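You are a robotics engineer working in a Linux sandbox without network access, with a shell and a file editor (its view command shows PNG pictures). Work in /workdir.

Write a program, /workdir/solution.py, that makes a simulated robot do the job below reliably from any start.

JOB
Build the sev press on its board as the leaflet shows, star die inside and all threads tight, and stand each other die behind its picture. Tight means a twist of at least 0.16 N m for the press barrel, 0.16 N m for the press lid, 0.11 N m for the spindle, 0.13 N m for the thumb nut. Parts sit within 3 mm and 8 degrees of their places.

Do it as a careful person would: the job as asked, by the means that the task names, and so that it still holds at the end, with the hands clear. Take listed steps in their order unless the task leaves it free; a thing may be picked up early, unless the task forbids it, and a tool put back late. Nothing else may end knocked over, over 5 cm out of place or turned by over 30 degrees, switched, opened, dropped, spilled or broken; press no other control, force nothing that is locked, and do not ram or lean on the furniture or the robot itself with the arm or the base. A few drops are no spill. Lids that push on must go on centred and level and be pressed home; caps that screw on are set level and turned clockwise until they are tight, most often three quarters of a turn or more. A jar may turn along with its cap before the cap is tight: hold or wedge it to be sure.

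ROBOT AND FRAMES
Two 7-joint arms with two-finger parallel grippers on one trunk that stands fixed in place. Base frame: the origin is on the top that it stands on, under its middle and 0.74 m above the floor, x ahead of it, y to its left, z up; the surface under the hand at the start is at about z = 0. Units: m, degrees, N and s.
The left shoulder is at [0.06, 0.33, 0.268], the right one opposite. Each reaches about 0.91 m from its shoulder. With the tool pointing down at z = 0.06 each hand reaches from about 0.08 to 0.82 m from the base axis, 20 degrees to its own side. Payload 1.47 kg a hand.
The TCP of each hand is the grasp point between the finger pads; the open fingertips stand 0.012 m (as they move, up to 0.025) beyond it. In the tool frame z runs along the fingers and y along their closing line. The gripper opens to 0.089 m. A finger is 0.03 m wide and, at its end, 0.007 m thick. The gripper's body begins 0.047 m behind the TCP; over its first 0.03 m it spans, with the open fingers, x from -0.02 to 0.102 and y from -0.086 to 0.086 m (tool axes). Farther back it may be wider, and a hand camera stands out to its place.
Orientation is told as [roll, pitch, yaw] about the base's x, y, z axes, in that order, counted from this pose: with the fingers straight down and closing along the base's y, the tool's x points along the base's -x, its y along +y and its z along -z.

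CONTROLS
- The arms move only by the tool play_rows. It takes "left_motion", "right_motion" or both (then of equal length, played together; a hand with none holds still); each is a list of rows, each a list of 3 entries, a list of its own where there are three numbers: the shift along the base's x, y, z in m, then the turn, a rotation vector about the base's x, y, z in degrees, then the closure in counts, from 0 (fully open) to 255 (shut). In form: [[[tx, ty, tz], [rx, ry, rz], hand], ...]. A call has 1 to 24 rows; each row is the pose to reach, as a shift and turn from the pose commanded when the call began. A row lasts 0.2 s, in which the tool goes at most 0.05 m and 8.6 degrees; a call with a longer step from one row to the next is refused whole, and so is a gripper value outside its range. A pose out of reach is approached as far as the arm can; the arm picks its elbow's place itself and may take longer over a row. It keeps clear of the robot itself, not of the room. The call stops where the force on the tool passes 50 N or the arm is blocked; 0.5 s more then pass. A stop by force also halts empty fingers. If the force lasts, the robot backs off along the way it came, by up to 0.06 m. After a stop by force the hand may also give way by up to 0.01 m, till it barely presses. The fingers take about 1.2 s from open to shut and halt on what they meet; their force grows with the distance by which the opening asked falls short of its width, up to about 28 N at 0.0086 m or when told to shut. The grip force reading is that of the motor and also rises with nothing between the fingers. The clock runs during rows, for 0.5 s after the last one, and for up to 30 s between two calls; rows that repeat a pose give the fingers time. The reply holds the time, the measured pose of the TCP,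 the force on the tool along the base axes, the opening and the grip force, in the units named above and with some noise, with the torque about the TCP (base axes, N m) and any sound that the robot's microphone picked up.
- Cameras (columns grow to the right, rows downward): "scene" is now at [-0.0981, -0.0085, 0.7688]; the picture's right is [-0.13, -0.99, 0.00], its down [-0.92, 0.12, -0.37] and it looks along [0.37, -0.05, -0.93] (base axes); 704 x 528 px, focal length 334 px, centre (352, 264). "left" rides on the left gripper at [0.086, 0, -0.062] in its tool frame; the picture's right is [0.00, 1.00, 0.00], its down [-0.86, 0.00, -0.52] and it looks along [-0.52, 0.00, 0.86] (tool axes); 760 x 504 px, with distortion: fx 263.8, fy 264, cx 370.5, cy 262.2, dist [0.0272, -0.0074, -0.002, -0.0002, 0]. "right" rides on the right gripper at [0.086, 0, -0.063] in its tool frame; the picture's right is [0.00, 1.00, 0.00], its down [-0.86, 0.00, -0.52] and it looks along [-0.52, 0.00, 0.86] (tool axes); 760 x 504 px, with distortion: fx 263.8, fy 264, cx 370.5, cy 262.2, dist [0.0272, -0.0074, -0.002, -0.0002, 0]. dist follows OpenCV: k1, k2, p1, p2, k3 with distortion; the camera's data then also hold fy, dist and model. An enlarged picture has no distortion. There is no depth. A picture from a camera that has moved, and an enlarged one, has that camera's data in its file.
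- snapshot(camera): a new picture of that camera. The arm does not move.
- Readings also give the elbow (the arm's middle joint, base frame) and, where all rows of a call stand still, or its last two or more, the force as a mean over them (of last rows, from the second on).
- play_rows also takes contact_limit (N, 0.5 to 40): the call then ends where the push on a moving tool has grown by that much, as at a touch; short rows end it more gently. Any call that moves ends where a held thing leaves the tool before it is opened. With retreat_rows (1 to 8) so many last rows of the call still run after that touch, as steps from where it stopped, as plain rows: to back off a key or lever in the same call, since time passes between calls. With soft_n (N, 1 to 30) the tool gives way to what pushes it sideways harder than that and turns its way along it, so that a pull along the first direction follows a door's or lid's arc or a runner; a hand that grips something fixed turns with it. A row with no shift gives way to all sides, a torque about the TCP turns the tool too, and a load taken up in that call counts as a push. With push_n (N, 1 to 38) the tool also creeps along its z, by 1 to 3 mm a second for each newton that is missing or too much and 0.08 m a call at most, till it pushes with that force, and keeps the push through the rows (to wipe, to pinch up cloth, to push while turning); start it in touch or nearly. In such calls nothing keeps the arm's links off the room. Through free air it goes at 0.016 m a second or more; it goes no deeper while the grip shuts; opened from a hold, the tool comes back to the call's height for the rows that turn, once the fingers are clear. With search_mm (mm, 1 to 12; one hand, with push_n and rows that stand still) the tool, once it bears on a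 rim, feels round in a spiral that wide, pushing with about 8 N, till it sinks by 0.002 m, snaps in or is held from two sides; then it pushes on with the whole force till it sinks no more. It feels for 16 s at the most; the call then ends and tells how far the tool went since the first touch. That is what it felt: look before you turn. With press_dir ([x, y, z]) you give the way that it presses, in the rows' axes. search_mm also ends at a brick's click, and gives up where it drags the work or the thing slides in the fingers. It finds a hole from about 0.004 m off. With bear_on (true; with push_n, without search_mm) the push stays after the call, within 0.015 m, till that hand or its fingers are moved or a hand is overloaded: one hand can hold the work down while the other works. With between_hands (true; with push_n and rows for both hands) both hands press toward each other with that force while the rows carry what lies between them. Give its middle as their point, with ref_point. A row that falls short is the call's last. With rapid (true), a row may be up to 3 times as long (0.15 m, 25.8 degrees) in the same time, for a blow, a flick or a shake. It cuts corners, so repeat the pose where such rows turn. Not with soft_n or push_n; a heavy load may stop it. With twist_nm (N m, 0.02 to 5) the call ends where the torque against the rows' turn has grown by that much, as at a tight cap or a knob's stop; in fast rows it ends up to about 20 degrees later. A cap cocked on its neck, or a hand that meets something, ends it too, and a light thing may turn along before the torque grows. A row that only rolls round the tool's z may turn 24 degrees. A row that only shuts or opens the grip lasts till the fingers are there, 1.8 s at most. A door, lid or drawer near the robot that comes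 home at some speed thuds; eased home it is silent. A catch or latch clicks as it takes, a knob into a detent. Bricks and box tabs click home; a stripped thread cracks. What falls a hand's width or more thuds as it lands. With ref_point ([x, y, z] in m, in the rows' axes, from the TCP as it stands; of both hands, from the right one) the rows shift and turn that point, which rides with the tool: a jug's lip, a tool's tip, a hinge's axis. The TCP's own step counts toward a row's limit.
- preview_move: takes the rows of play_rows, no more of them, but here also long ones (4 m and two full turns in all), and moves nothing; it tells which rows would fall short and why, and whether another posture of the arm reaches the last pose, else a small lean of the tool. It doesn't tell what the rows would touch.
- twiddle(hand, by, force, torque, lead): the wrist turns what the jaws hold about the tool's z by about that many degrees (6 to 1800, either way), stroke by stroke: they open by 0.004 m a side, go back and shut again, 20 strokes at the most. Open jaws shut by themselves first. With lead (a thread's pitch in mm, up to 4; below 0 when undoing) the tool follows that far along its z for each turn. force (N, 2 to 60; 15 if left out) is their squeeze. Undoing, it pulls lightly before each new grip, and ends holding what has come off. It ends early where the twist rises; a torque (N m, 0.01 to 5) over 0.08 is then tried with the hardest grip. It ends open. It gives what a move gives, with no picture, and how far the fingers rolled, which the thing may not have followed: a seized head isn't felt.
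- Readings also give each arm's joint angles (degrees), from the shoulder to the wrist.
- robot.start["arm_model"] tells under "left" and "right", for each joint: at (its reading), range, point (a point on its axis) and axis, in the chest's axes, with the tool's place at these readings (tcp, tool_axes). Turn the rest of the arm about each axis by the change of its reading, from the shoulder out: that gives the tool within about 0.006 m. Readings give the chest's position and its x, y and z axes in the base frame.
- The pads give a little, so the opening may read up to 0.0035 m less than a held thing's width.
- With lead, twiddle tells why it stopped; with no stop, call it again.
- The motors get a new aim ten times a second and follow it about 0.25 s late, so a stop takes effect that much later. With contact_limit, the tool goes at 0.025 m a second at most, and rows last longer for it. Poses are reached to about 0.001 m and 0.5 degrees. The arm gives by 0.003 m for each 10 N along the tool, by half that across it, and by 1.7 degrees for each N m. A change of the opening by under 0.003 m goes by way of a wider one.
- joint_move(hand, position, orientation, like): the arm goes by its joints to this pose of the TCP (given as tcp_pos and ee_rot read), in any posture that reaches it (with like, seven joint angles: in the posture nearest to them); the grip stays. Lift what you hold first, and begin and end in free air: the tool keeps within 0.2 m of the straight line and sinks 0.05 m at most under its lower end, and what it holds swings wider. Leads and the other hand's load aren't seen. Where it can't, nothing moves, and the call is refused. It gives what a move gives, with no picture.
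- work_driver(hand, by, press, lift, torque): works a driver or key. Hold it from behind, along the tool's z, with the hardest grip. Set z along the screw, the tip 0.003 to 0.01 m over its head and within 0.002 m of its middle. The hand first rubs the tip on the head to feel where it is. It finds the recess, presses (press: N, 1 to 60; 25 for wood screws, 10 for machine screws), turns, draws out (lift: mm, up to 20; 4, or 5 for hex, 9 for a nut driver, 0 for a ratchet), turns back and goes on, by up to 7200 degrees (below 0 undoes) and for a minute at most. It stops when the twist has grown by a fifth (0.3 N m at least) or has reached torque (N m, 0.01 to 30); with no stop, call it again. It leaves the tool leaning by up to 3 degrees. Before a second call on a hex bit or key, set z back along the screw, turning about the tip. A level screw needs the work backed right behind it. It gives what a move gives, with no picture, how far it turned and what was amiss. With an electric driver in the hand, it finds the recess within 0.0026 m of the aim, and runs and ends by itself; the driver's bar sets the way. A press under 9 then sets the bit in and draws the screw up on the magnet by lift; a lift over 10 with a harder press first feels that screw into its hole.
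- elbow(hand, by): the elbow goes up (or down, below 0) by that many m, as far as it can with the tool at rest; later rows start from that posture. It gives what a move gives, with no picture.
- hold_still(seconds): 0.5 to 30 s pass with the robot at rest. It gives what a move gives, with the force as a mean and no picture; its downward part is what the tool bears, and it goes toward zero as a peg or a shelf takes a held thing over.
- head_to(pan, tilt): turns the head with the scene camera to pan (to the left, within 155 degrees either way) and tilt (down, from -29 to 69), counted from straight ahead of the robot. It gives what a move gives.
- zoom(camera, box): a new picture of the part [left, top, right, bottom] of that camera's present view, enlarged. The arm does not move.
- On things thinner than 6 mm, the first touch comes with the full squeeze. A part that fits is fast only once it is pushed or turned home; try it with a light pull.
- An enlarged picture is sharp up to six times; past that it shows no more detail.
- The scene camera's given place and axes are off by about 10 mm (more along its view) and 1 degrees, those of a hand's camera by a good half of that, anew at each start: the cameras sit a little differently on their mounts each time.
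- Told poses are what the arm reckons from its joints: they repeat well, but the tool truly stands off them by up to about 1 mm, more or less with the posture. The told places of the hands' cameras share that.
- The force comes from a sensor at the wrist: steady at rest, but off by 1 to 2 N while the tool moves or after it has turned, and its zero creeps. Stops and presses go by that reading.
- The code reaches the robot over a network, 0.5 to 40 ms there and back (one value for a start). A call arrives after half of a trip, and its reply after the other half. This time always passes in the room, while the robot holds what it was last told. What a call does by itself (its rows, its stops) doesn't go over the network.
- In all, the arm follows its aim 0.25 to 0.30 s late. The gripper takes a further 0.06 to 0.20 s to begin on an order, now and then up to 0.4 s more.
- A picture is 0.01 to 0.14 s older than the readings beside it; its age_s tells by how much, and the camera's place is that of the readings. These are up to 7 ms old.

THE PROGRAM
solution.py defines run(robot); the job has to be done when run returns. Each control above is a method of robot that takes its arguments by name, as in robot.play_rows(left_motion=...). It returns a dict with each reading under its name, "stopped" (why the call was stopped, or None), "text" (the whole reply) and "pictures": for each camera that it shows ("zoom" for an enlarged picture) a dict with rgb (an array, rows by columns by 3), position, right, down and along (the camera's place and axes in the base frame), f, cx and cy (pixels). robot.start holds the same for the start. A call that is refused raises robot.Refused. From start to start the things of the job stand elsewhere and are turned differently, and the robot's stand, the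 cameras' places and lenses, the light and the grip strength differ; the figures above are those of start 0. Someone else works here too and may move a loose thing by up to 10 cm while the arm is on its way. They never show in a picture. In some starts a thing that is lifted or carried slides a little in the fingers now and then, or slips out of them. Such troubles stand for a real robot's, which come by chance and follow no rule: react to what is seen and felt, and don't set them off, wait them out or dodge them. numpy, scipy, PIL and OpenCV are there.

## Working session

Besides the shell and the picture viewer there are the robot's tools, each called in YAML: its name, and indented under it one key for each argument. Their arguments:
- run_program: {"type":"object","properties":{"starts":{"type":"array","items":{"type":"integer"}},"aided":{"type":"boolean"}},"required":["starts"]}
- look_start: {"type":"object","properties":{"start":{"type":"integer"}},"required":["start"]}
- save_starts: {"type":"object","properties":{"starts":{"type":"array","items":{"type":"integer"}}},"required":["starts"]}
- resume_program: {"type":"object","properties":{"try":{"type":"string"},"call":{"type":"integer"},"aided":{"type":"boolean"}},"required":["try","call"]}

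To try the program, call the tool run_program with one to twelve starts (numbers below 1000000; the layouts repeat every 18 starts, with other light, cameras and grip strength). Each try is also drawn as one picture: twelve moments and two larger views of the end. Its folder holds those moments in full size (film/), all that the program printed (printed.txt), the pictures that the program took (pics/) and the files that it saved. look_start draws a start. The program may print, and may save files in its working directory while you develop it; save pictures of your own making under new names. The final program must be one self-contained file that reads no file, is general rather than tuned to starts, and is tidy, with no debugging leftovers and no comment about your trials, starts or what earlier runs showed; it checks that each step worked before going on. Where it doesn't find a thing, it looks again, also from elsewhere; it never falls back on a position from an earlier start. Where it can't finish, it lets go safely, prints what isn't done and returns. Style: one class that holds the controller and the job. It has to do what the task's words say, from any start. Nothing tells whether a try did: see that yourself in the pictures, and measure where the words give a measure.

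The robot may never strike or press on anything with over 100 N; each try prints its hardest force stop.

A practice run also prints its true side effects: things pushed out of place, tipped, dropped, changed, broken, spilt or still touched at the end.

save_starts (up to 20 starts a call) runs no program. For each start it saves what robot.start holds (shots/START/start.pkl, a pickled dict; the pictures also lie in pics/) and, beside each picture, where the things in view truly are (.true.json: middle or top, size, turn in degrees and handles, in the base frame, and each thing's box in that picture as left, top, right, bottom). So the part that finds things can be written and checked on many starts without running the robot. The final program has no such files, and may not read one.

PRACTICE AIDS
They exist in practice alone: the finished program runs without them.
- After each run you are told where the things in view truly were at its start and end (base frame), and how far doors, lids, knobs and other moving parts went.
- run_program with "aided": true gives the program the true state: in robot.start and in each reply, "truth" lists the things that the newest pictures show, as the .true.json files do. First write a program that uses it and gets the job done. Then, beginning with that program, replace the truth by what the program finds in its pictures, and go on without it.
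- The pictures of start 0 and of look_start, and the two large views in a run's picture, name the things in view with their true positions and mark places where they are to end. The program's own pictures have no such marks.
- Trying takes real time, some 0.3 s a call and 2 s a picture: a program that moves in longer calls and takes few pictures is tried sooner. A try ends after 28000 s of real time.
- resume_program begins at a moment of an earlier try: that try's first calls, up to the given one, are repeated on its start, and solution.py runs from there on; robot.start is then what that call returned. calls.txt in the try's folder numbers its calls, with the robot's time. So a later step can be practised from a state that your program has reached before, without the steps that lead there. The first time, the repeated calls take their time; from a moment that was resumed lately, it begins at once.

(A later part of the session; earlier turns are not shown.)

View /workdir/pics/lay0.png

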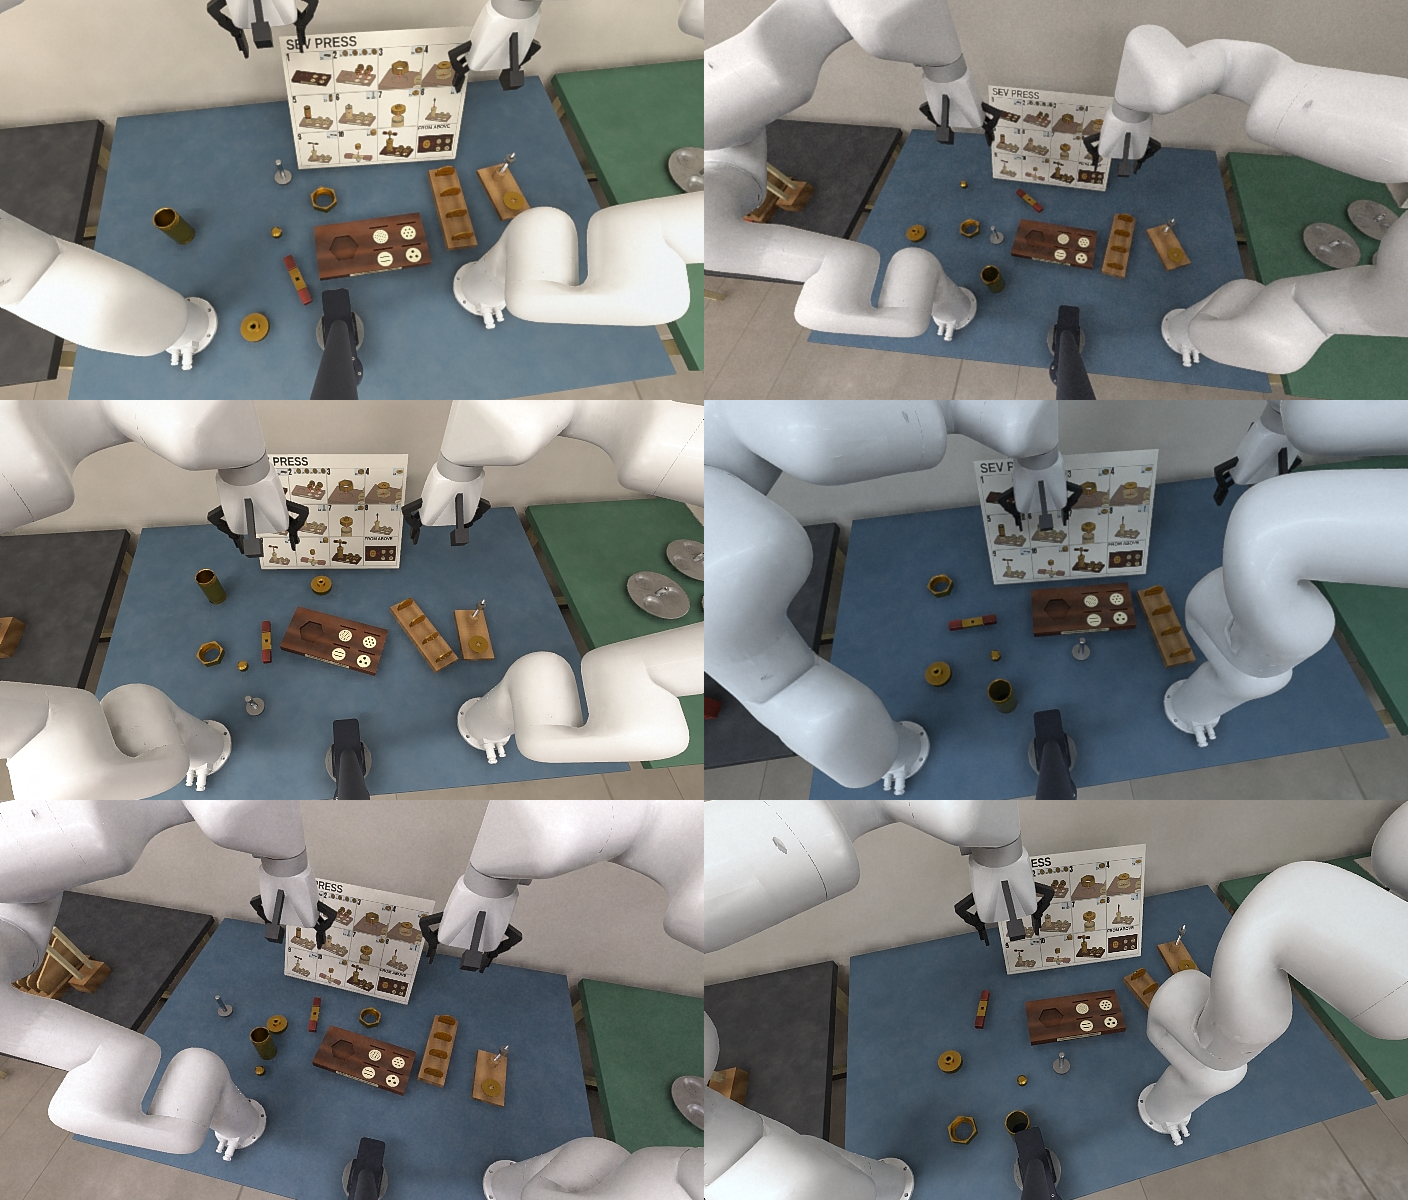

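View /workdir/pics/lay1.png

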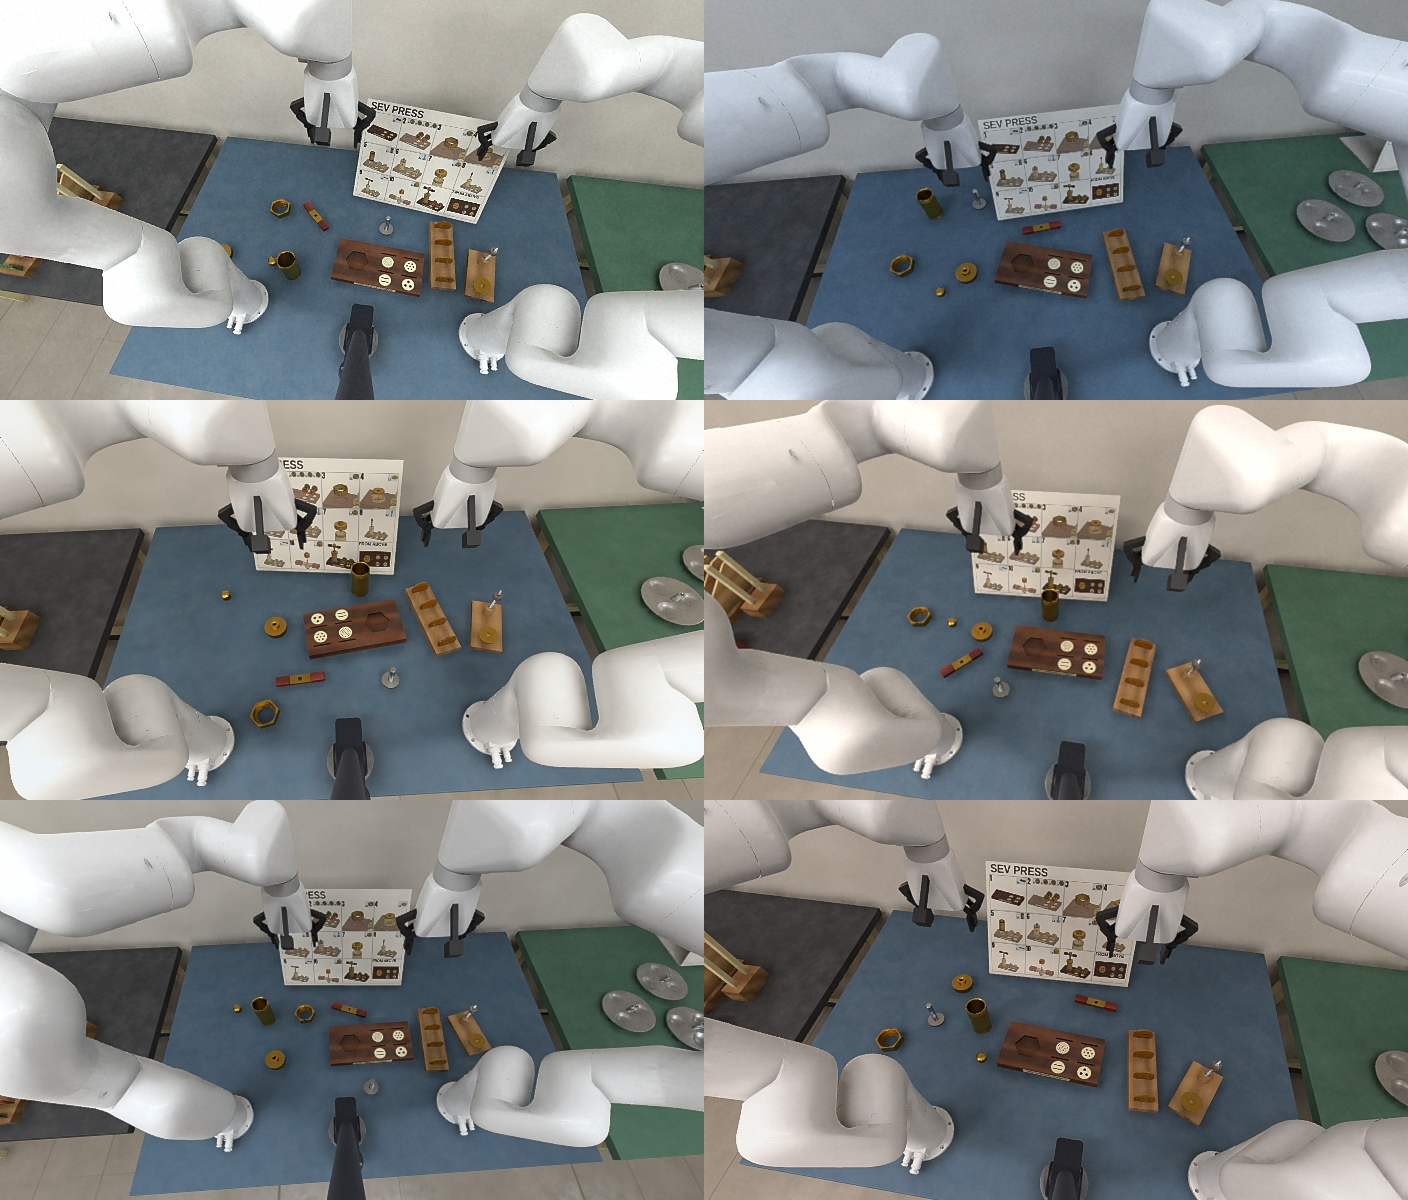

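View /workdir/pics/lay2.png

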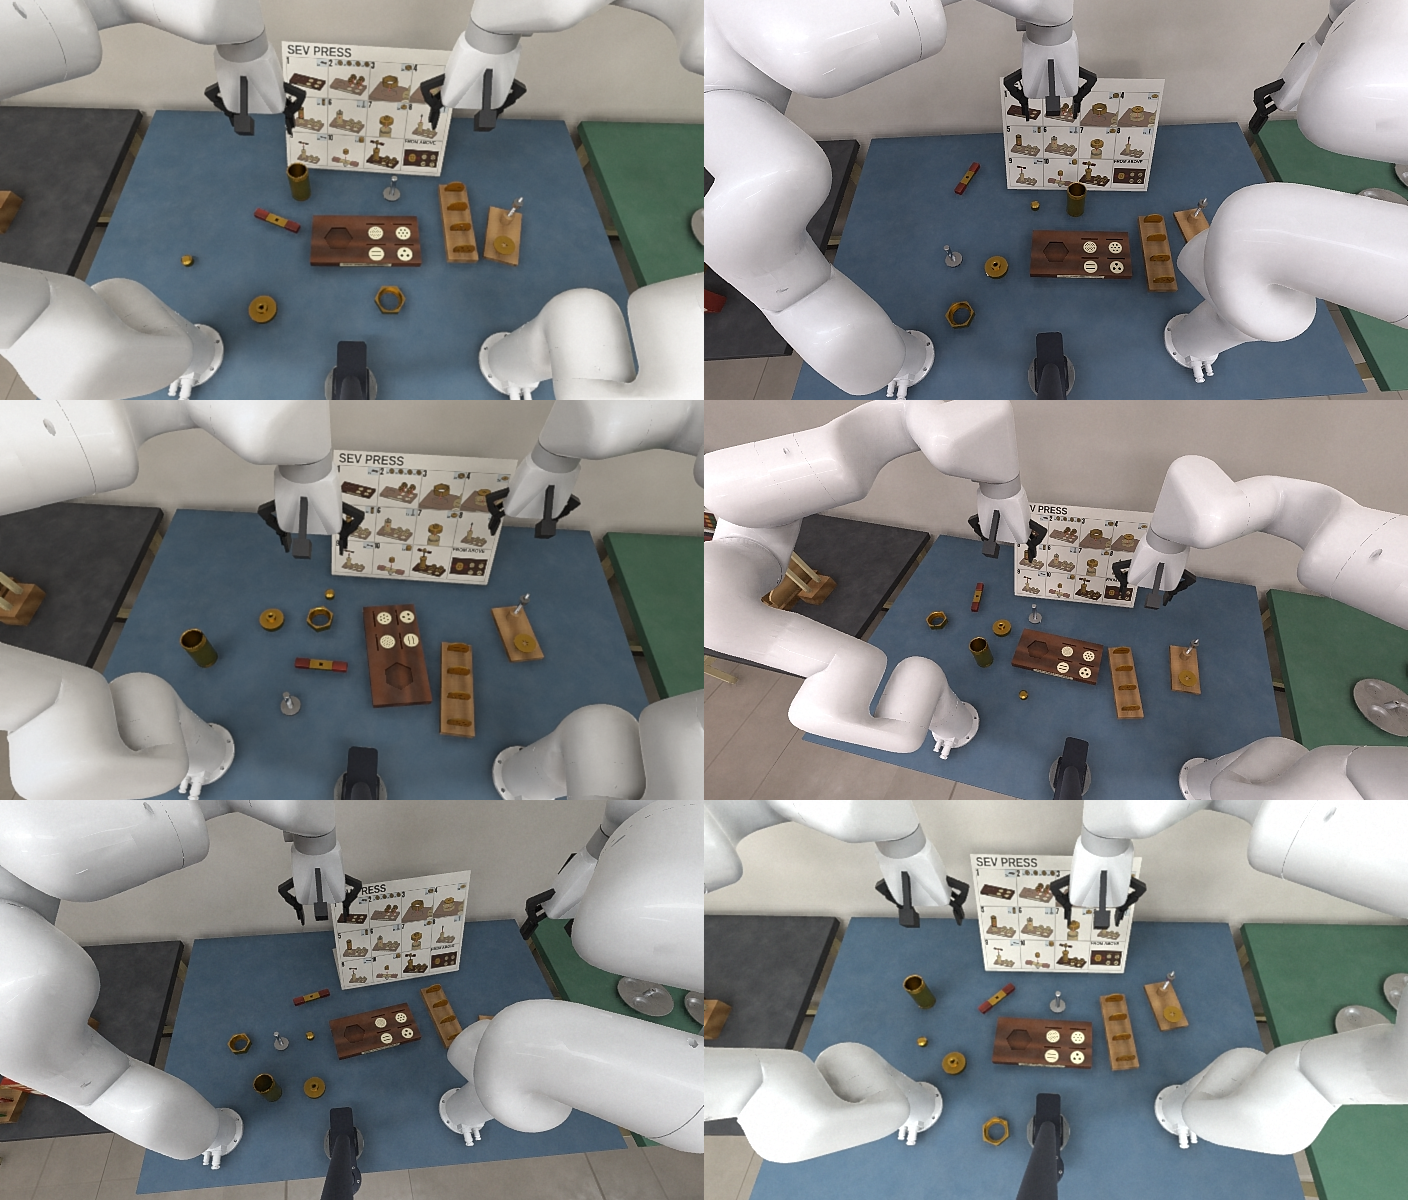

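View /workdir/runs/002_start0/film.png

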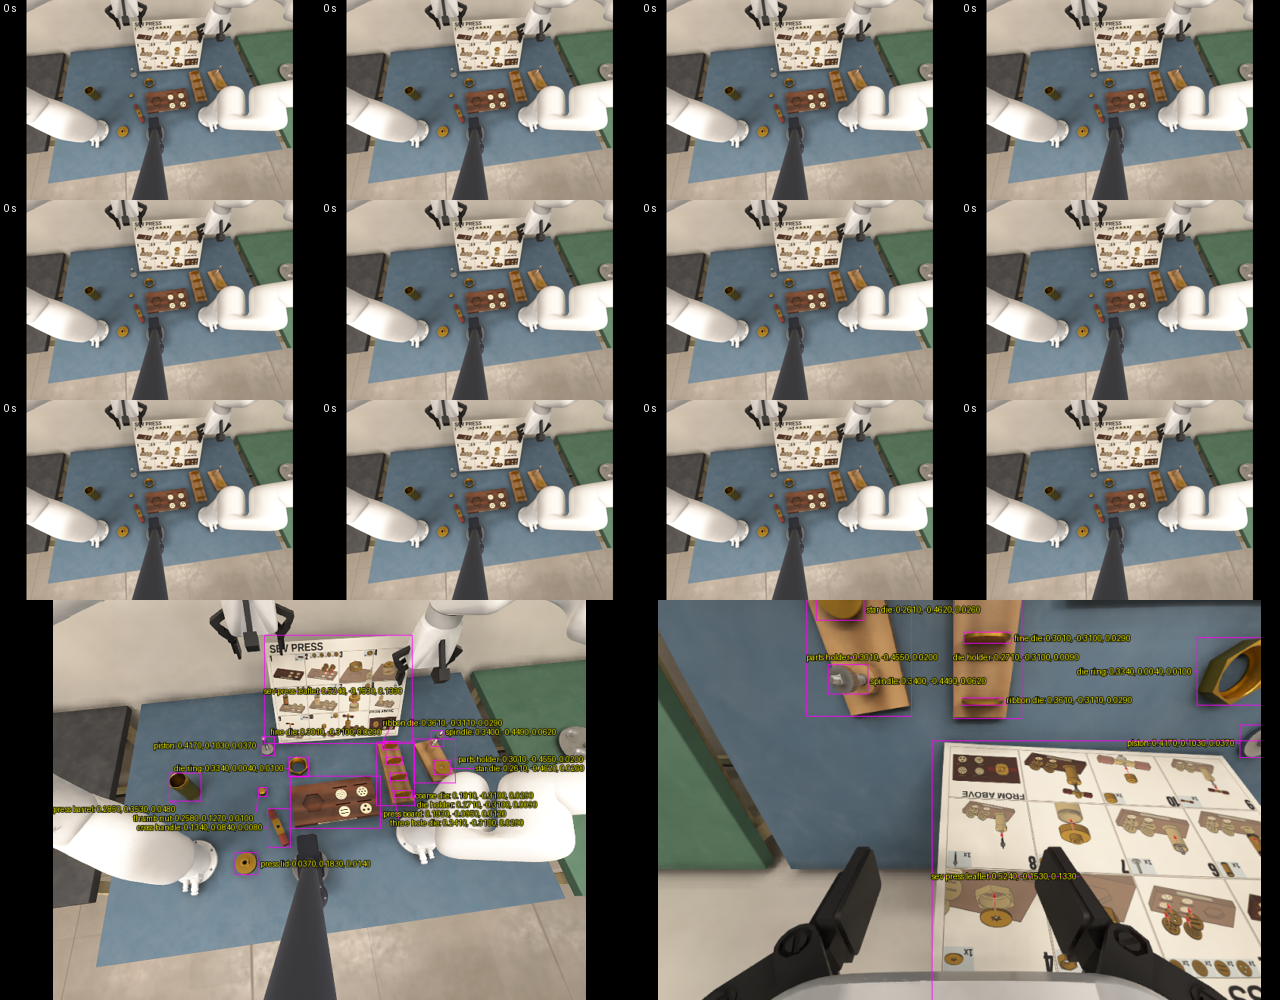

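```bash
cd /workdir; cat > solution.py <<'E'
import time, os, sys, numpy as np
def show(tag,r):
    print('---',tag)
    print({k:v for k,v in r.items() if k not in('pictures','truth','arm_model','text')})
    print(r.get('text'))
    print({k:{a:(b if a!='rgb' else b.shape) for a,b in v.items()} for k,v in r.get('pictures',{}).items()})
def run(robot):
    print(os.getcwd(), os.listdir('.'), os.path.exists('/workdir/shots'), os.cpu_count())
    t=time.time()
    r=robot.play_rows(left_motion=[[[0,0.04*(i+1),0],[0,0,8*(i+1)],0] for i in range(5)])
    print(time.time()-t); show('rows',r); t=time.time()
    r=robot.preview_move(left_motion=[[[0,0.0,-0.2],[0,0,-90],0]])
    print(time.time()-t); show('prev',r); t=time.time()
    r=robot.joint_move(hand='right',position=[0.25,-0.4,0.25],orientation=[0,0,180],like=[-20,-20,0,50,0,70,0])
    print(time.time()-t); show('jm',r); t=time.time()
    r=robot.snapshot(camera='right')
    print(time.time()-t); show('snap',r); t=time.time()
    r=robot.zoom(camera='right',box=[300,200,460,300])
    print(time.time()-t); show('zoom',r); t=time.time()
    r=robot.hold_still(seconds=0.5)
    print(time.time()-t); show('hold',r); t=time.time()
    r=robot.head_to(pan=0,tilt=62)
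    print(time.time()-t); show('head',r); t=time.time()
    print(r['truth'][:2])
E
```

```text
(no output)
```

run_program:
  starts: [0]
  aided: true

```text
start 0: the program ran to its end; ended at 8 s after 7 calls; force stops 0; side effects: none; picture: runs/003_start0/film.png
truly, at the start (base frame, m): press board middle [0.193, -0.095, 0.012], turned -89.0 degrees; die ring middle [0.334, 0.004, 0.01], turned -114.0 degrees; fine die middle [0.301, -0.31, 0.029], turned -90.0 degrees; coarse die middle [0.181, -0.31, 0.029], turned -90.0 degrees; ribbon die middle [0.361, -0.311, 0.029], turned -90.0 degrees; three hole die middle [0.241, -0.31, 0.029], turned -90.0 degrees; star die middle [0.261, -0.462, 0.026], turned -81.0 degrees; piston middle [0.417, 0.103, 0.037], turned 88.0 degrees; cross handle middle [0.134, 0.084, 0.008], turned 19.0 degrees; press barrel middle [0.285, 0.353, 0.048], turned 51.0 degrees; press lid middle [0.037, 0.183, 0.014], turned 149.0 degrees; spindle middle [0.34, -0.449, 0.062], turned -81.0 degrees; thumb nut middle [0.258, 0.127, 0.01], turned -106.0 degrees; sev press leaflet middle [0.524, -0.153, 0.133], turned -93.0 degrees; die holder middle [0.271, -0.31, 0.009], turned -90.0 degrees; parts holder middle [0.301, -0.455, 0.02], turned -81.0 degrees
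truly, at the end (base frame, m): press board middle [0.193, -0.095, 0.012], turned -89.0 degrees; die ring middle [0.334, 0.004, 0.01], turned -114.0 degrees; fine die middle [0.301, -0.31, 0.029], turned -90.0 degrees; coarse die middle [0.181, -0.31, 0.029], turned -90.0 degrees; ribbon die middle [0.361, -0.311, 0.029], turned -90.0 degrees; three hole die middle [0.241, -0.31, 0.029], turned -90.0 degrees; star die middle [0.261, -0.462, 0.026], turned -81.0 degrees; piston middle [0.417, 0.103, 0.037], turned 88.0 degrees; cross handle middle [0.134, 0.084, 0.008], turned 19.0 degrees; press barrel middle [0.285, 0.353, 0.048], turned 51.0 degrees; press lid middle [0.037, 0.183, 0.014], turned 149.0 degrees; spindle middle [0.34, -0.449, 0.062], turned -81.0 degrees; thumb nut middle [0.258, 0.127, 0.01], turned -106.0 degrees; parts holder middle [0.301, -0.455, 0.02], turned -81.0 degrees; die holder middle [0.271, -0.31, 0.009], turned -90.0 degrees; sev press leaflet middle [0.524, -0.153, 0.133], turned -93.0 degrees
.03, -0.01]
left_grip_width: 0.0888
left_gripper_force: 0.0
left_joint angles: [17.0, -14.1, -5.4, 112.6, -1.4, 81.4, -128.1]
left_elbow: [0.0418, 0.3409, 0.5652]
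right_tcp_pos: [0.25, -0.3995, 0.2504]
right_ee_rot: [0.0, 0.1, -179.9]
right_contact_force: [-0.1, -1.2, -0.9]
right_mean force: [-0.1, -1.37, -0.89]
right_ft_torque: [0.16, -0.08, 0.0]
right_grip_width: 0.0888
right_gripper_force: 0.0
right_joint angles: [54.7, -87.4, -36.9, 151.3, -39.8, 110.0, 36.7]
right_elbow: [-0.082, -0.5861, 0.323]
chest position: [0.0, -0.0, 0.2679]
chest axes: [[1.0, 0.0, 0.0], [0.0, 1.0, 0.0], [0.0, 0.0, 1.0]]
head pan, tilt: [-7.7, 68.1]
{}
0.7115232944488525
--- head
{'stopped': None, 'clock': 8.3, 'left_tcp_pos': [0.4592, 0.2541, 0.3439], 'left_ee_rot': [0.0, -0.1, 39.8], 'left_contact_force': [0.1, 0.1, 0.4], 'left_ft_torque': [-0.01, 0.01, -0.01], 'left_grip_width': 0.0888, 'left_gripper_force': 0.0, 'left_joint angles': [17.0, -14.1, -5.4, 112.6, -1.4, 81.4, -128.1], 'left_elbow': [0.0418, 0.3409, 0.5652], 'right_tcp_pos': [0.25, -0.3994, 0.2504], 'right_ee_rot': [0.0, 0.1, -179.9], 'right_contact_force': [-0.1, -1.4, -0.9], 'right_ft_torque': [0.18, -0.09, 0.0], 'right_grip_width': 0.0888, 'right_gripper_force': 0.0, 'right_joint angles': [54.7, -87.4, -36.9, 151.3, -39.8, 110.0, 36.7], 'right_elbow': [-0.082, -0.5861, 0.323], 'chest position': [0.0, -0.0, 0.2679], 'chest axes': [[1.0, 0.0, 0.0], [0.0, 1.0, 0.0], [0.0, 0.0, 1.0]], 'head pan, tilt': [0.1, 61.9]}
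clock: 8.3
left_tcp_pos: [0.4592, 0.2541, 0.3439]
left_ee_rot: [0.0, -0.1, 39.8]
left_contact_force: [0.1, 0.1, 0.4]
left_ft_torque: [-0.01, 0.01, -0.01]
left_grip_width: 0.0888
left_gripper_force: 0.0
left_joint angles: [17.0, -14.1, -5.4, 112.6, -1.4, 81.4, -128.1]
left_elbow: [0.0418, 0.3409, 0.5652]
right_tcp_pos: [0.25, -0.3994, 0.2504]
right_ee_rot: [0.0, 0.1, -179.9]
right_contact_force: [-0.1, -1.4, -0.9]
right_ft_torque: [0.18, -0.09, 0.0]
right_grip_width: 0.0888
right_gripper_force: 0.0
right_joint angles: [54.7, -87.4, -36.9, 151.3, -39.8, 110.0, 36.7]
right_elbow: [-0.082, -0.5861, 0.323]
chest position: [0.0, -0.0, 0.2679]
chest axes: [[1.0, 0.0, 0.0], [0.0, 1.0, 0.0], [0.0, 0.0, 1.0]]
head pan, tilt: [0.1, 61.9]
{}
[{'name': 'press board', 'centre': [0.193, -0.095, 0.012], 'size': [0.26, 0.13, 0.024], 'yaw': -89.0, 'tilt': 0, 'foot_top_z': [0.0, 0.024]}, {'name': 'die ring', 'centre': [0.334, 0.004, 0.01], 'size': [0.068, 0.059, 0.02], 'yaw': -114.0, 'tilt': 0, 'foot_top_z': [0.0, 0.02]}]
```

```bash
cd /workdir; d=$(ls -d runs/* | tail -1); cat $d/printed.txt | cut -c1-1500; ls $d/pics; cat $d/calls.txt
```

```text
/workdir/runs/003_start0 ['.link', 'solution.py', 'printed.txt', 'pics'] True 2
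1.0250575542449951
--- rows
{'stopped': None, 'clock': 1.7, 'left_tcp_pos': [0.4593, 0.255, 0.3437], 'left_ee_rot': [-0.1, 0.0, 39.9], 'left_contact_force': [-0.1, 0.5, -0.3], 'left_ft_torque': [-0.04, -0.01, 0.0], 'left_grip_width': 0.0888, 'left_gripper_force': 0.1, 'left_joint angles': [17.0, -14.2, -5.5, 112.6, -1.3, 81.3, -128.3], 'left_elbow': [0.041, 0.3411, 0.5649], 'right_tcp_pos': [0.4278, -0.3446, 0.2491], 'right_ee_rot': [0.0, 0.1, 0.1], 'right_contact_force': [0.1, -0.4, -0.1], 'right_ft_torque': [0.06, 0.01, 0.0], 'right_grip_width': 0.0888, 'right_gripper_force': 0.1, 'right_joint angles': [69.7, -44.1, -56.7, 131.3, -36.3, 79.3, -150.1], 'right_elbow': [0.0382, -0.517, 0.4982], "left joints allow a turn about the tool's z of": [50.0, -310.0], 'chest position': [0.0, -0.0, 0.2679], 'chest axes': [[1.0, 0.0001, 0.0], [-0.0001, 1.0, 0.0], [0.0, 0.0, 1.0]], 'head pan, tilt': [-7.7, 68.1]}
clock: 1.7
left_tcp_pos: [0.4593, 0.255, 0.3437]
left_ee_rot: [-0.1, 0.0, 39.9]
left_contact_force: [-0.1, 0.5, -0.3]
left_ft_torque: [-0.04, -0.01, 0.0]
left_grip_width: 0.0888
left_gripper_force: 0.1
left_joint angles: [17.0, -14.2, -5.5, 112.6, -1.3, 81.3, -128.3]
left_elbow: [0.041, 0.3411, 0.5649]
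right_tcp_pos: [0.4278, -0.3446, 0.2491]
right_ee_rot: [0.0, 0.1, 0.1]
right_contact_force: [0.1, -0.4, -0.1]
right_ft_torque: [0.06, 0.01, 0.0]
right_grip_width: 0.0888
right_gripper_force: 0.1
right_joint angles: [69.7, -44.1, -56.7, 131.3, -36.3, 79.3, -150.1]
right_elbow: [0.0382, -0.517, 0.4982]
left joints allow a turn about the tool's z of: [50.0, -310.0]
chest position: [0.0, -0.0, 0.2679]
chest axes: [[1.0, 0.0001, 0.0], [-0.0001, 1.0, 0.0], [0.0, 0.0, 1.0]]
head pan, tilt: [-7.7, 68.1]
{}
0.07891201972961426
--- prev
{'stopped': None, 'every row is in reach': ''}
every row is in reach
{}
2.842510938644409
--- jm
{'stopped': None, 'clock': 6.1, 'left_tcp_pos': [0.4592, 0.2541, 0.3439], 'left_ee_rot': [0.0, -0.1, 39.8], 'left_contact_force': [-0.1, 0.3, 0.4], 'left_ft_torque': [-0.03, -0.03, -0.01], 'left_grip_width': 0.0888, 'left_gripper_force': 0.0, 'left_joint angles': [17.0, -14.1, -5.4, 112.6, -1.4, 81.4, -128.1], 'left_elbow': [0.0418, 0.3409, 0.5652], 'right_tcp_pos': [0.2499, -0.3995, 0.2504], 'right_ee_rot': [0.0, 0.1, -180.0], 'right_contact_force': [-0.1, -1.5, -0.9], 'right_ft_torque': [0.19, -0.09, 0.0], 'right_grip_width': 0.0888, 'right_gripper_force': 0.0, 'right_joint angles': [54.7, -87.4, -36.9, 151.3, -39.8, 110.0, 36.7], 'right_elbow': [-0.0819, -0.585, 0.323], 'chest position': [0.0, -0.0, 0.2679], 'chest axes': [[1.0, 0.0, 0.0], [0.0, 1.0, 0.0], [0.0, 0.0, 1.0]], 'head pan, tilt': [-7.7, 68.1]}
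clock: 6.1
left_tcp_pos: [0.4592, 0.2541, 0.3439]
left_ee_rot: [0.0, -0.1, 39.8]
left_contact_force: [-0.1, 0.3, 0.4]
left_ft_torque: [-0.03, -0.03, -0.01]
left_grip_width: 0.0888
left_gripper_force: 0.0
left_joint angles: [17.0, -14.1, -5.4, 112.6, -1.4, 81.4, -128.1]
left_elbow: [0.0418, 0.3409, 0.5652]
right_tcp_pos: [0.2499, -0.3995, 0.2504]
right_ee_rot: [0.0, 0.1, -180.0]
right_contact_force: [-0.1, -1.5, -0.9]
right_ft_torque: [0.19, -0.09, 0.0]
right_grip_width: 0.0888
right_gripper_force: 0.0
right_joint angles: [54.7, -87.4, -36.9, 151.3, -39.8, 110.0, 36.7]
right_elbow: [-0.0819, -0.585, 0.323]
chest position: [0.0, -0.0, 0.2679]
chest axes: [[1.0, 0.0, 0.0], [0.0, 1.0, 0.0], [0.0, 0.0, 1.0]]
head pan, tilt: [-7.7, 68.1]
{}
2.161611318588257
--- snap
{'stopped': None, 'taken': ''}
taken
{'right': {'position': array([ 0.3363, -0.3989,  0.3137]), 'right': array([-8.0e-04, -1.0e+00,  1.3e-03]), 'down': array([-0.8574,  0.0014,  0.5146]), 'along': array([-5.146e-01, -7.000e-04, -8.574e-01]), 'f': 263.8, 'cx': 370.5, 'cy': 262.2, 'fy': 264.0, 'dist': array([ 0.0272, -0.0074, -0.002 , -0.0002,  0.    ]), 'model': 'radial', 'age_s': 0.027, 'rgb': (504, 760, 3)}}
0.7231698036193848
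--- zoom
{'stopped': None, '4.76 times; it has an f, cx and cy of its own': ''}
4.76 times; it has an f, cx and cy of its own
{'zoom': {'position': array([ 0.3363, -0.3988,  0.3137]), 'right': array([-7.0e-04, -1.0e+00,  1.3e-03]), 'down': array([-0.8574,  0.0014,  0.5147]), 'along': array([-5.147e-01, -7.000e-04, -8.574e-01]), 'f': 1256.0, 'cx': 335.0, 'cy': 309.8, 'age_s': 0.047, 'rgb': (505, 760, 3)}}
0.7212569713592529
--- hold
{'stopped': None, 'clock': 7.2, 'left_tcp_pos': [0.4592, 0.2541, 0.3439], 'left_ee_rot': [0.0, -0.1, 39.8], 'left_contact_force': [0.2, 0.2, 0.1], 'left_mean force': [-0.01, 0.21, 0.25], 'left_ft_torque': [-0.02, 0.03, -0.01], 'left_grip_width': 0.0888, 'left_gripper_force': 0.0, 'left_joint angles': [17.0, -14.1, -5.4, 112.6, -1.4, 81.4, -128.1], 'left_elbow': [0.0418, 0.3409, 0.5652], 'right_tcp_pos': [0.25, -0.3995, 0.2504], 'right_ee_rot': [0.0, 0.1, -179.9], 'right_contact_force': [-0.1, -1.2, -0.9], 'right_mean force': [-0.1, -1.37, -0.89], 'right_ft_torque': [0.16, -0.08, 0.0], 'right_grip_width': 0.0888, 'right_gripper_force': 0.0, 'right_joint angles': [54.7, -87.4, -36.9, 151.3, -39.8, 110.0, 36.7], 'right_elbow': [-0.082, -0.5861, 0.323], 'chest position': [0.0, -0.0, 0.2679], 'chest axes': [[1.0, 0.0, 0.0], [0.0, 1.0, 0.0], [0.0, 0.0, 1.0]], 'head pan, tilt': [-7.7, 68.1]}
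clock: 7.2
left_tcp_pos: [0.4592, 0.2541, 0.3439]
left_ee_rot: [0.0, -0.1, 39.8]
left_contact_force: [0.2, 0.2, 0.1]
left_mean force: [-0.01, 0.21, 0.25]
left_ft_torque: [-0.02, 0.03, -0.01]
left_grip_width: 0.0888
left_gripper_force: 0.0
left_joint angles: [17.0, -14.1, -5.4, 112.6, -1.4, 81.4, -128.1]
left_elbow: [0.0418, 0.3409, 0.5652]
right_tcp_pos: [0.25, -0.3995, 0.2504]
right_ee_rot: [0.0, 0.1, -179.9]
right_contact_force: [-0.1, -1.2, -0.9]
right_mean force: [-0.1, -1.37, -0.89]
right_ft_torque: [0.16, -0.08, 0.0]
right_grip_width: 0.0888
right_gripper_force: 0.0
right_joint angles: [54.7, -87.4, -36.9, 151.3, -39.8, 110.0, 36.7]
right_elbow: [-0.082, -0.5861, 0.323]
chest position: [0.0, -0.0, 0.2679]
chest axes: [[1.0, 0.0, 0.0], [0.0, 1.0, 0.0], [0.0, 0.0, 1.0]]
head pan, tilt: [-7.7, 68.1]
{}
0.7115232944488525
--- head
{'stopped': None, 'clock': 8.3, 'left_tcp_pos': [0.4592, 0.2541, 0.3439], 'left_ee_rot': [0.0, -0.1, 39.8], 'left_contact_force': [0.1, 0.1, 0.4], 'left_ft_torque': [-0.01, 0.01, -0.01], 'left_grip_width': 0.0888, 'left_gripper_force': 0.0, 'left_joint angles': [17.0, -14.1, -5.4, 112.6, -1.4, 81.4, -128.1], 'left_elbow': [0.0418, 0.3409, 0.5652], 'right_tcp_pos': [0.25, -0.3994, 0.2504], 'right_ee_rot': [0.0, 0.1, -179.9], 'right_contact_force': [-0.1, -1.4, -0.9], 'right_ft_torque': [0.18, -0.09, 0.0], 'right_grip_width': 0.0888, 'right_gripper_force': 0.0, 'right_joint angles': [54.7, -87.4, -36.9, 151.3, -39.8, 110.0, 36.7], 'right_elbow': [-0.082, -0.5861, 0.323], 'chest position': [0.0, -0.0, 0.2679], 'chest axes': [[1.0, 0.0, 0.0], [0.0, 1.0, 0.0], [0.0, 0.0, 1.0]], 'head pan, tilt': [0.1, 61.9]}
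clock: 8.3
left_tcp_pos: [0.4592, 0.2541, 0.3439]
left_ee_rot: [0.0, -0.1, 39.8]
left_contact_force: [0.1, 0.1, 0.4]
left_ft_torque: [-0.01, 0.01, -0.01]
left_grip_width: 0.0888
left_gripper_force: 0.0
left_joint angles: [17.0, -14.1, -5.4, 112.6, -1.4, 81.4, -128.1]
left_elbow: [0.0418, 0.3409, 0.5652]
right_tcp_pos: [0.25, -0.3994, 0.2504]
right_ee_rot: [0.0, 0.1, -179.9]
right_contact_force: [-0.1, -1.4, -0.9]
right_ft_torque: [0.18, -0.09, 0.0]
right_grip_width: 0.0888
right_gripper_force: 0.0
right_joint angles: [54.7, -87.4, -36.9, 151.3, -39.8, 110.0, 36.7]
right_elbow: [-0.082, -0.5861, 0.323]
chest position: [0.0, -0.0, 0.2679]
chest axes: [[1.0, 0.0, 0.0], [0.0, 1.0, 0.0], [0.0, 0.0, 1.0]]
head pan, tilt: [0.1, 61.9]
{}
[{'name': 'press board', 'centre': [0.193, -0.095, 0.012], 'size': [0.26, 0.13, 0.024], 'yaw': -89.0, 'tilt': 0, 'foot_top_z': [0.0, 0.024]}, {'name': 'die ring', 'centre': [0.334, 0.004, 0.01], 'size': [0.068, 0.059, 0.02], 'yaw': -114.0, 'tilt': 0, 'foot_top_z': [0.0, 0.02]}]
000_left.json
000_left.png
000_right.json
000_right.png
000_scene.json
000_scene.png
005_right.json
005_right.png
006_zoom.json
006_zoom.png
1 1.7 s play_rows
2 1.7 s preview_move
3 6.1 s joint_move
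4 6.1 s snapshot
5 6.1 s zoom
6 7.2 s hold_still
7 8.3 s head_to
```

```bash
mkdir -p /workdir/dev; cd /workdir; cat > dev/base.py <<'E'
import numpy as np, pickle, json, cv2
from scipy.spatial.transform import Rotation as Rot
R0=np.diag([-1.,1,-1])
def rz(a): return Rot.from_euler('z',a,degrees=True).as_matrix()
def ry(a): return Rot.from_euler('y',a,degrees=True).as_matrix()
def rx(a): return Rot.from_euler('x',a,degrees=True).as_matrix()
def rpy2R(e): return Rot.from_euler('xyz',e,degrees=True).as_matrix()@R0
def R2rpy(R): return Rot.from_matrix(R@R0).as_euler('xyz',degrees=True)
def down(yaw,tilt=0): return rz(yaw)@ry(tilt)@R0
def fk(m,q,allp=False):
    R=np.eye(3);t=np.zeros(3);P=[];A=[]
    for i in range(7):
        a=np.array(m['axis'][i]);a=a/np.linalg.norm(a);p=np.array(m['point'][i])
        P.append(R@p+t);A.append(R@a)
        Ri=Rot.from_rotvec(a*np.radians(q[i]-m['at'][i])).as_matrix()
        t=t+R@(p-Ri@p);R=R@Ri
    tp=R@np.array(m['tcp'])+t+[0,0,0.268];TR=R@np.array(m['tool_axes']).T
    if allp: return tp,TR,np.array(P)+[0,0,0.268],np.array(A)
    return tp,TR
def ik(m,p,R,q0,w=(0,0,1,0,1,0,0)):
    q=np.array(q0,float);rng=np.array(m['range'])
    for it in range(100):
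        tp,TR,P,A=fk(m,q,True)
        e=np.r_[p-tp,0.3*Rot.from_matrix(R@TR.T).as_rotvec()]
        J=np.r_[np.cross(A,tp-P).T,0.3*A.T]
        Ji=J.T@np.linalg.inv(J@J.T+1e-5*np.eye(6))
        dq=Ji@e+(np.eye(7)-Ji@J)@(-0.3*np.radians(q)*w)
        dq*=min(1,0.3/np.abs(dq).max())
        q=np.clip(q+np.degrees(dq),rng[:,0]+1,rng[:,1]-1)
        if np.abs(dq).max()<1e-4:break
    return q,np.linalg.norm(e)
class Bot:
    def __init__(s,robot):
        s.r=robot;s.st=dict(robot.start);s.g={h:0 if s.st[h+'_grip_width']>0.085 else 255 for h in('left','right')};s.log=[]
        s.truth={t['name']:t for t in robot.start.get('truth',[])}
        s.model=robot.start.get('arm_model') 
    def up(s,r):
        s.st.update(r)
        for t in r.get('truth',[]) or []: s.truth[t['name']]=t
        return r
    def pose(s,h): return np.array(s.st[h+'_tcp_pos']),rpy2R(s.st[h+'_ee_rot'])
    def rows(s,h,dp,rv=(0,0,0),g=None,step=0.045,ang=8,hold=0,**kw):
        dp=np.array(dp,float);rv=np.array(rv,float)
        if g is not None:s.g[h]=g
        n=max(1,int(np.ceil(max(np.linalg.norm(dp)/step,np.linalg.norm(rv)/ang)-1e-9)))
        k=int(np.ceil(n/(24-hold)));n=int(np.ceil(n/k))
        for _ in range(k):
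            rows=[[list(dp/k*(i+1)/n),list(rv/k*(i+1)/n),s.g[h]] for i in range(n)]
            rows+=[rows[-1]]*hold
            r=s.up(s.r.play_rows(**{h+'_motion':rows},**kw))
            if r['stopped']:break
        return r
    def goto(s,h,p,R,**kw):
        p0,Rc=s.pose(h)
        rv=Rot.from_matrix(R@Rc.T).as_rotvec(degrees=True)
        return s.rows(h,np.array(p)-p0,rv,**kw)
    def jm(s,h,p,R,like=None):
        if like is None:
            m=s.model[h];sg=1 if h=='right' else -1
            az=np.degrees(np.arctan2(p[1]+sg*0.33,p[0]-0.06))
            best=None
            for q7 in(-120,0,120):
                q,e=ik(m,np.array(p),R,[sg*az,0,0,110,0,70,q7])
                if best is None or e<best[1]-1e-4:best=(q,e)
            like=best[0]
        r=s.up(s.r.joint_move(hand=h,position=[float(x) for x in p],orientation=[float(x) for x in R2rpy(R)],like=[float(x) for x in like]))
        print('jm',h,np.round(p,3),np.round(like),r[h+'_joint angles'],r['stopped'])
        return r
    def zoom(s,h,pt,rad,tag=''):
        p,R=s.pose(h)
        c=p+R@[0.086,0,-0.0625];C=R@np.array([[0,1,0],[-0.856,0,-0.517],[-0.517,0,0.856]]).T
        v=C.T@(np.array(pt)-c);u=263.8*v[:2]/v[2]+[370,262];hh=np.clip(263.8*rad/v[2],42,250);hw=hh*760/504
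        u=np.clip(u,[hw,hh],[760-hw,504-hh])
        r=s.up(s.r.zoom(camera=h,box=[int(u[0]-hw),int(u[1]-hh),int(u[0]+hw),int(u[1]+hh)]))
        z=dict(r['pictures']['zoom']);z.update(hand=h,tcp=p,R=R,tag=tag,q=s.st[h+'_joint angles'],width=s.st[h+'_grip_width'],truth=dict(s.truth))
        s.log.append(z);return z
    def save(s): pickle.dump(s.log,open('log.pkl','wb'))
    def brief(s,h,tag=''):
        t=s.st
        print(tag,t['clock'],t[h+'_tcp_pos'],t[h+'_ee_rot'],'F',t[h+'_contact_force'],'T',t[h+'_ft_torque'],'w',t[h+'_grip_width'],t[h+'_gripper_force'],'q',t[h+'_joint angles'],t.get('stopped'))
E
python3 - <<'E'
import sys;sys.path.insert(0,'dev')
from base import *
st=pickle.load(open('shots/0/start.pkl','rb'))
np.set_printoptions(precision=4,suppress=True,linewidth=200)
for h in('left','right'):
    m=st['arm_model'][h]
    tp,TR,P,A=fk(m,np.zeros(7),True);print(h,tp,TR,P,A,sep='\n')
m=st['arm_model']['right']
print(fk(m,[54.7, -87.4, -36.9, 151.3, -39.8, 110.0, 36.7]))
for r in(0.12,0.15,0.2,0.25,0.3,0.4,0.5,0.6,0.7):
    for z in(0.02,0.15,0.3):
        print(r,z,*ik(m,np.array([0.06+r,-0.33,z]),down(180),[0,0,0,110,0,70,0]))
E
```

```text
left
[-0.041   0.33    1.1503]
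[[-1.     -0.0001 -0.0001]
 [ 0.0001 -1.      0.0001]
 [-0.0001  0.0001  1.    ]]
[[ 0.06    0.33    0.268 ]
 [ 0.06    0.33    0.268 ]
 [ 0.06    0.33    0.561 ]
 [ 0.1125  0.33    0.561 ]
 [ 0.035   0.33    0.9035]
 [ 0.035   0.33    0.9035]
 [-0.041   0.33    1.0005]]
[[ 0.      0.     -1.    ]
 [ 0.0001  1.      0.    ]
 [ 0.0001 -0.     -1.    ]
 [ 0.0001  1.      0.    ]
 [ 0.     -0.0001 -1.    ]
 [ 0.0001  1.     -0.    ]
 [ 0.0001 -0.0001 -1.    ]]
right
[-0.041  -0.3301  1.1503]
[[-1.      0.0001  0.    ]
 [-0.0001 -1.     -0.0001]
 [ 0.     -0.0001  1.    ]]
[[ 0.06   -0.33    0.268 ]
 [ 0.06   -0.33    0.268 ]
 [ 0.0601 -0.33    0.561 ]
 [ 0.1125 -0.33    0.561 ]
 [ 0.035  -0.33    0.9035]
 [ 0.035  -0.33    0.9035]
 [-0.041  -0.3301  1.0005]]
[[ 0.      0.      1.    ]
 [-0.      1.      0.    ]
 [ 0.     -0.0001  1.    ]
 [-0.0001  1.      0.    ]
 [-0.     -0.0001  1.    ]
 [-0.0003  1.      0.0001]
 [ 0.     -0.0001  1.    ]]
(array([ 0.2499, -0.3992,  0.2504]), array([[ 1.    ,  0.0016,  0.0025],
       [ 0.0016, -1.    , -0.0002],
       [ 0.0025,  0.0002, -1.    ]]))
0.12 0.02 [   0.005  -115.        0.0049  180.        0.0044  108.1925    0.0092] 0.15700805894027486
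0.12 0.15 [ -0.0049 -92.8614  -0.0003 180.       0.0003  92.2524   0.0036] 0.005682385927157035
0.12 0.3 [ -0.0074 -75.6917  -0.0025 152.1713  -0.0026 103.5195   0.003 ] 8.542168587240625e-09
0.15 0.02 [   0.0071 -115.        0.0066  180.        0.0061   97.2315    0.0099] 0.1985846460335505
0.15 0.15 [ -0.0051 -78.5303   0.0003 178.1779   0.0008  80.3514   0.0032] 3.434555676582961e-07
0.15 0.3 [ -0.0069 -68.9094  -0.0022 150.9293  -0.0025  97.9791   0.0035] 8.580365664497934e-07
0.2 0.02 [  0.     -25.3153  -0.002  180.       0.0026  22.226    0.003 ] 0.03627045373673017
0.2 0.15 [ -0.0048 -57.7502  -0.0002 172.3324   0.0001  65.4168   0.0036] 3.1829101345754575e-07
0.2 0.3 [ -0.0064 -57.448   -0.0017 147.5613  -0.0026  89.8857   0.0041] 6.757234283233435e-06
0.25 0.02 [ -0.0019 -12.2444  -0.0014 173.2539   0.0017  18.9895   0.0024] 1.0640437097029433e-06
0.25 0.15 [ -0.0048 -41.2799  -0.0005 165.0672  -0.0009  56.2117   0.004 ] 3.4511768849389425e-06
0.25 0.3 [ -0.0063 -46.2071  -0.0013 142.7329  -0.0028  83.4732   0.0045] 1.2927942388150982e-08
0.3 0.02 [ -0.0035  -3.2151  -0.001  163.6118  -0.0007  19.6023   0.0035] 1.6297803345348155e-08
0.3 0.15 [ -0.0047 -28.0507  -0.0008 156.9004  -0.0021  51.1494   0.0046] 1.3182949360113336e-05
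0.3 0.3 [ -0.0057 -35.4378  -0.0013 136.6224  -0.0035  78.8144   0.0053] 3.0254442019166185e-07
0.4 0.02 [ -0.0027  11.3984  -0.0028 143.6937  -0.0044  24.9069   0.0055] 3.464110336955635e-08
0.4 0.15 [ -0.0044  -7.1197  -0.0013 138.5341  -0.0045  48.5846   0.006 ] 1.289789698596493e-08
0.4 0.3 [ -0.0046 -15.3242  -0.0015 120.9605  -0.0051  74.3627   0.0066] 7.123285322147101e-08
0.5 0.02 [ -0.0015  25.0657  -0.004  121.7717  -0.0055  33.1615   0.006 ] 8.57393233135325e-06
0.5 0.15 [ -0.003   10.7182  -0.0026 117.1945  -0.0063  52.0864   0.007 ] 7.949416145056208e-07
0.5 0.3 [ -0.0034   4.0174  -0.0019 100.3338  -0.0068  75.6479   0.0076] 6.194669728214667e-06
0.6 0.02 [-0.0008 40.2141 -0.0044 95.4884 -0.0061 44.2965  0.0062] 1.2280676582794233e-08
0.6 0.15 [-0.0016 28.9878 -0.0034 90.6536 -0.0072 60.3576  0.0072] 4.2893124293736394e-08
0.6 0.3 [-0.0019 25.8095 -0.0024 70.7471 -0.0082 83.4424  0.008 ] 1.5436266878543836e-06
0.7 0.02 [-0.0004 62.6276 -0.004  54.8488 -0.0073 62.5226  0.0066] 1.7528195569060406e-06
0.7 0.15 [-0.0004 56.3258 -0.0035 44.7852 -0.0082 78.888   0.0071] 4.557133258584064e-06
0.7 0.3 [ -0.0094  64.3944   0.1103   6.8676  -0.115  108.1225   0.0283] 0.032814629039526456
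```

```bash
cd /workdir; cat > solution.py <<'E'
import sys; sys.path.insert(0,'/workdir/dev')
from base import *
def run(robot):
    b=Bot(robot); T={k:np.array(v['centre']) for k,v in b.truth.items()}
    def view(h,name,pt,yaw,up,rad,back=0.0,tilt=0,jm=False):
        R=down(yaw,tilt); p=np.array(pt)+[0,0,up]-back*(rz(yaw)@[1,0,0])
        if jm: b.jm(h,p,R)
        else:
            b.goto(h,p,R,hold=2)
        b.brief(h,name); b.zoom(h,pt,rad,name)
    B=T['press board']+[0,0,0.012]
    b.jm('left',[0.3,0.45,0.3],down(180))
    for i,(yaw,up) in enumerate([(180,.17),(120,.17),(60,.17)]):
        view('right','board',B,yaw+60,up,0.14,jm=i==0)
    for yaw in (120,180,240,300):
        view('right','pics',B+[0,-0.06,0],yaw,0.08,0.075)
    for yaw in (270,180,100):
        view('right','pocket',B+[0,0.065,0],yaw,0.08,0.05)
    b.rows('right',[0,0,0.1])
    view('right','holder',T['die holder'],180,0.15,0.12,jm=True)
    view('right','dies',T['fine die'],180,0.09,0.05)
    view('right','dies',T['three hole die'],180,0.07,0.05,back=0.05)
    view('right','dies',T['three hole die'],90,0.08,0.05)
    b.rows('right',[0,0,0.1])
    view('right','pholder',T['parts holder'],90,0.16,0.1)
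    for yaw in(90,180,270):
        view('right','spindle',T['spindle']+[0,0,0.03],yaw,0.065,0.03)
    view('right','spindle',T['spindle']+[0,0,0.02],270,0.0+0.05,0.05,back=0.1)
    view('right','spindle',T['spindle']+[0,0,0.02],270,0.0,0.05,back=0.08,tilt=-20)
    b.rows('right',[0,0,0.08])
    view('right','star',T['star die'],270,0.11,0.04)
    view('right','star',T['star die'],270,0.06,0.04,back=0.1,tilt=-20)
    b.save()
E
```

```text
(no output)
```

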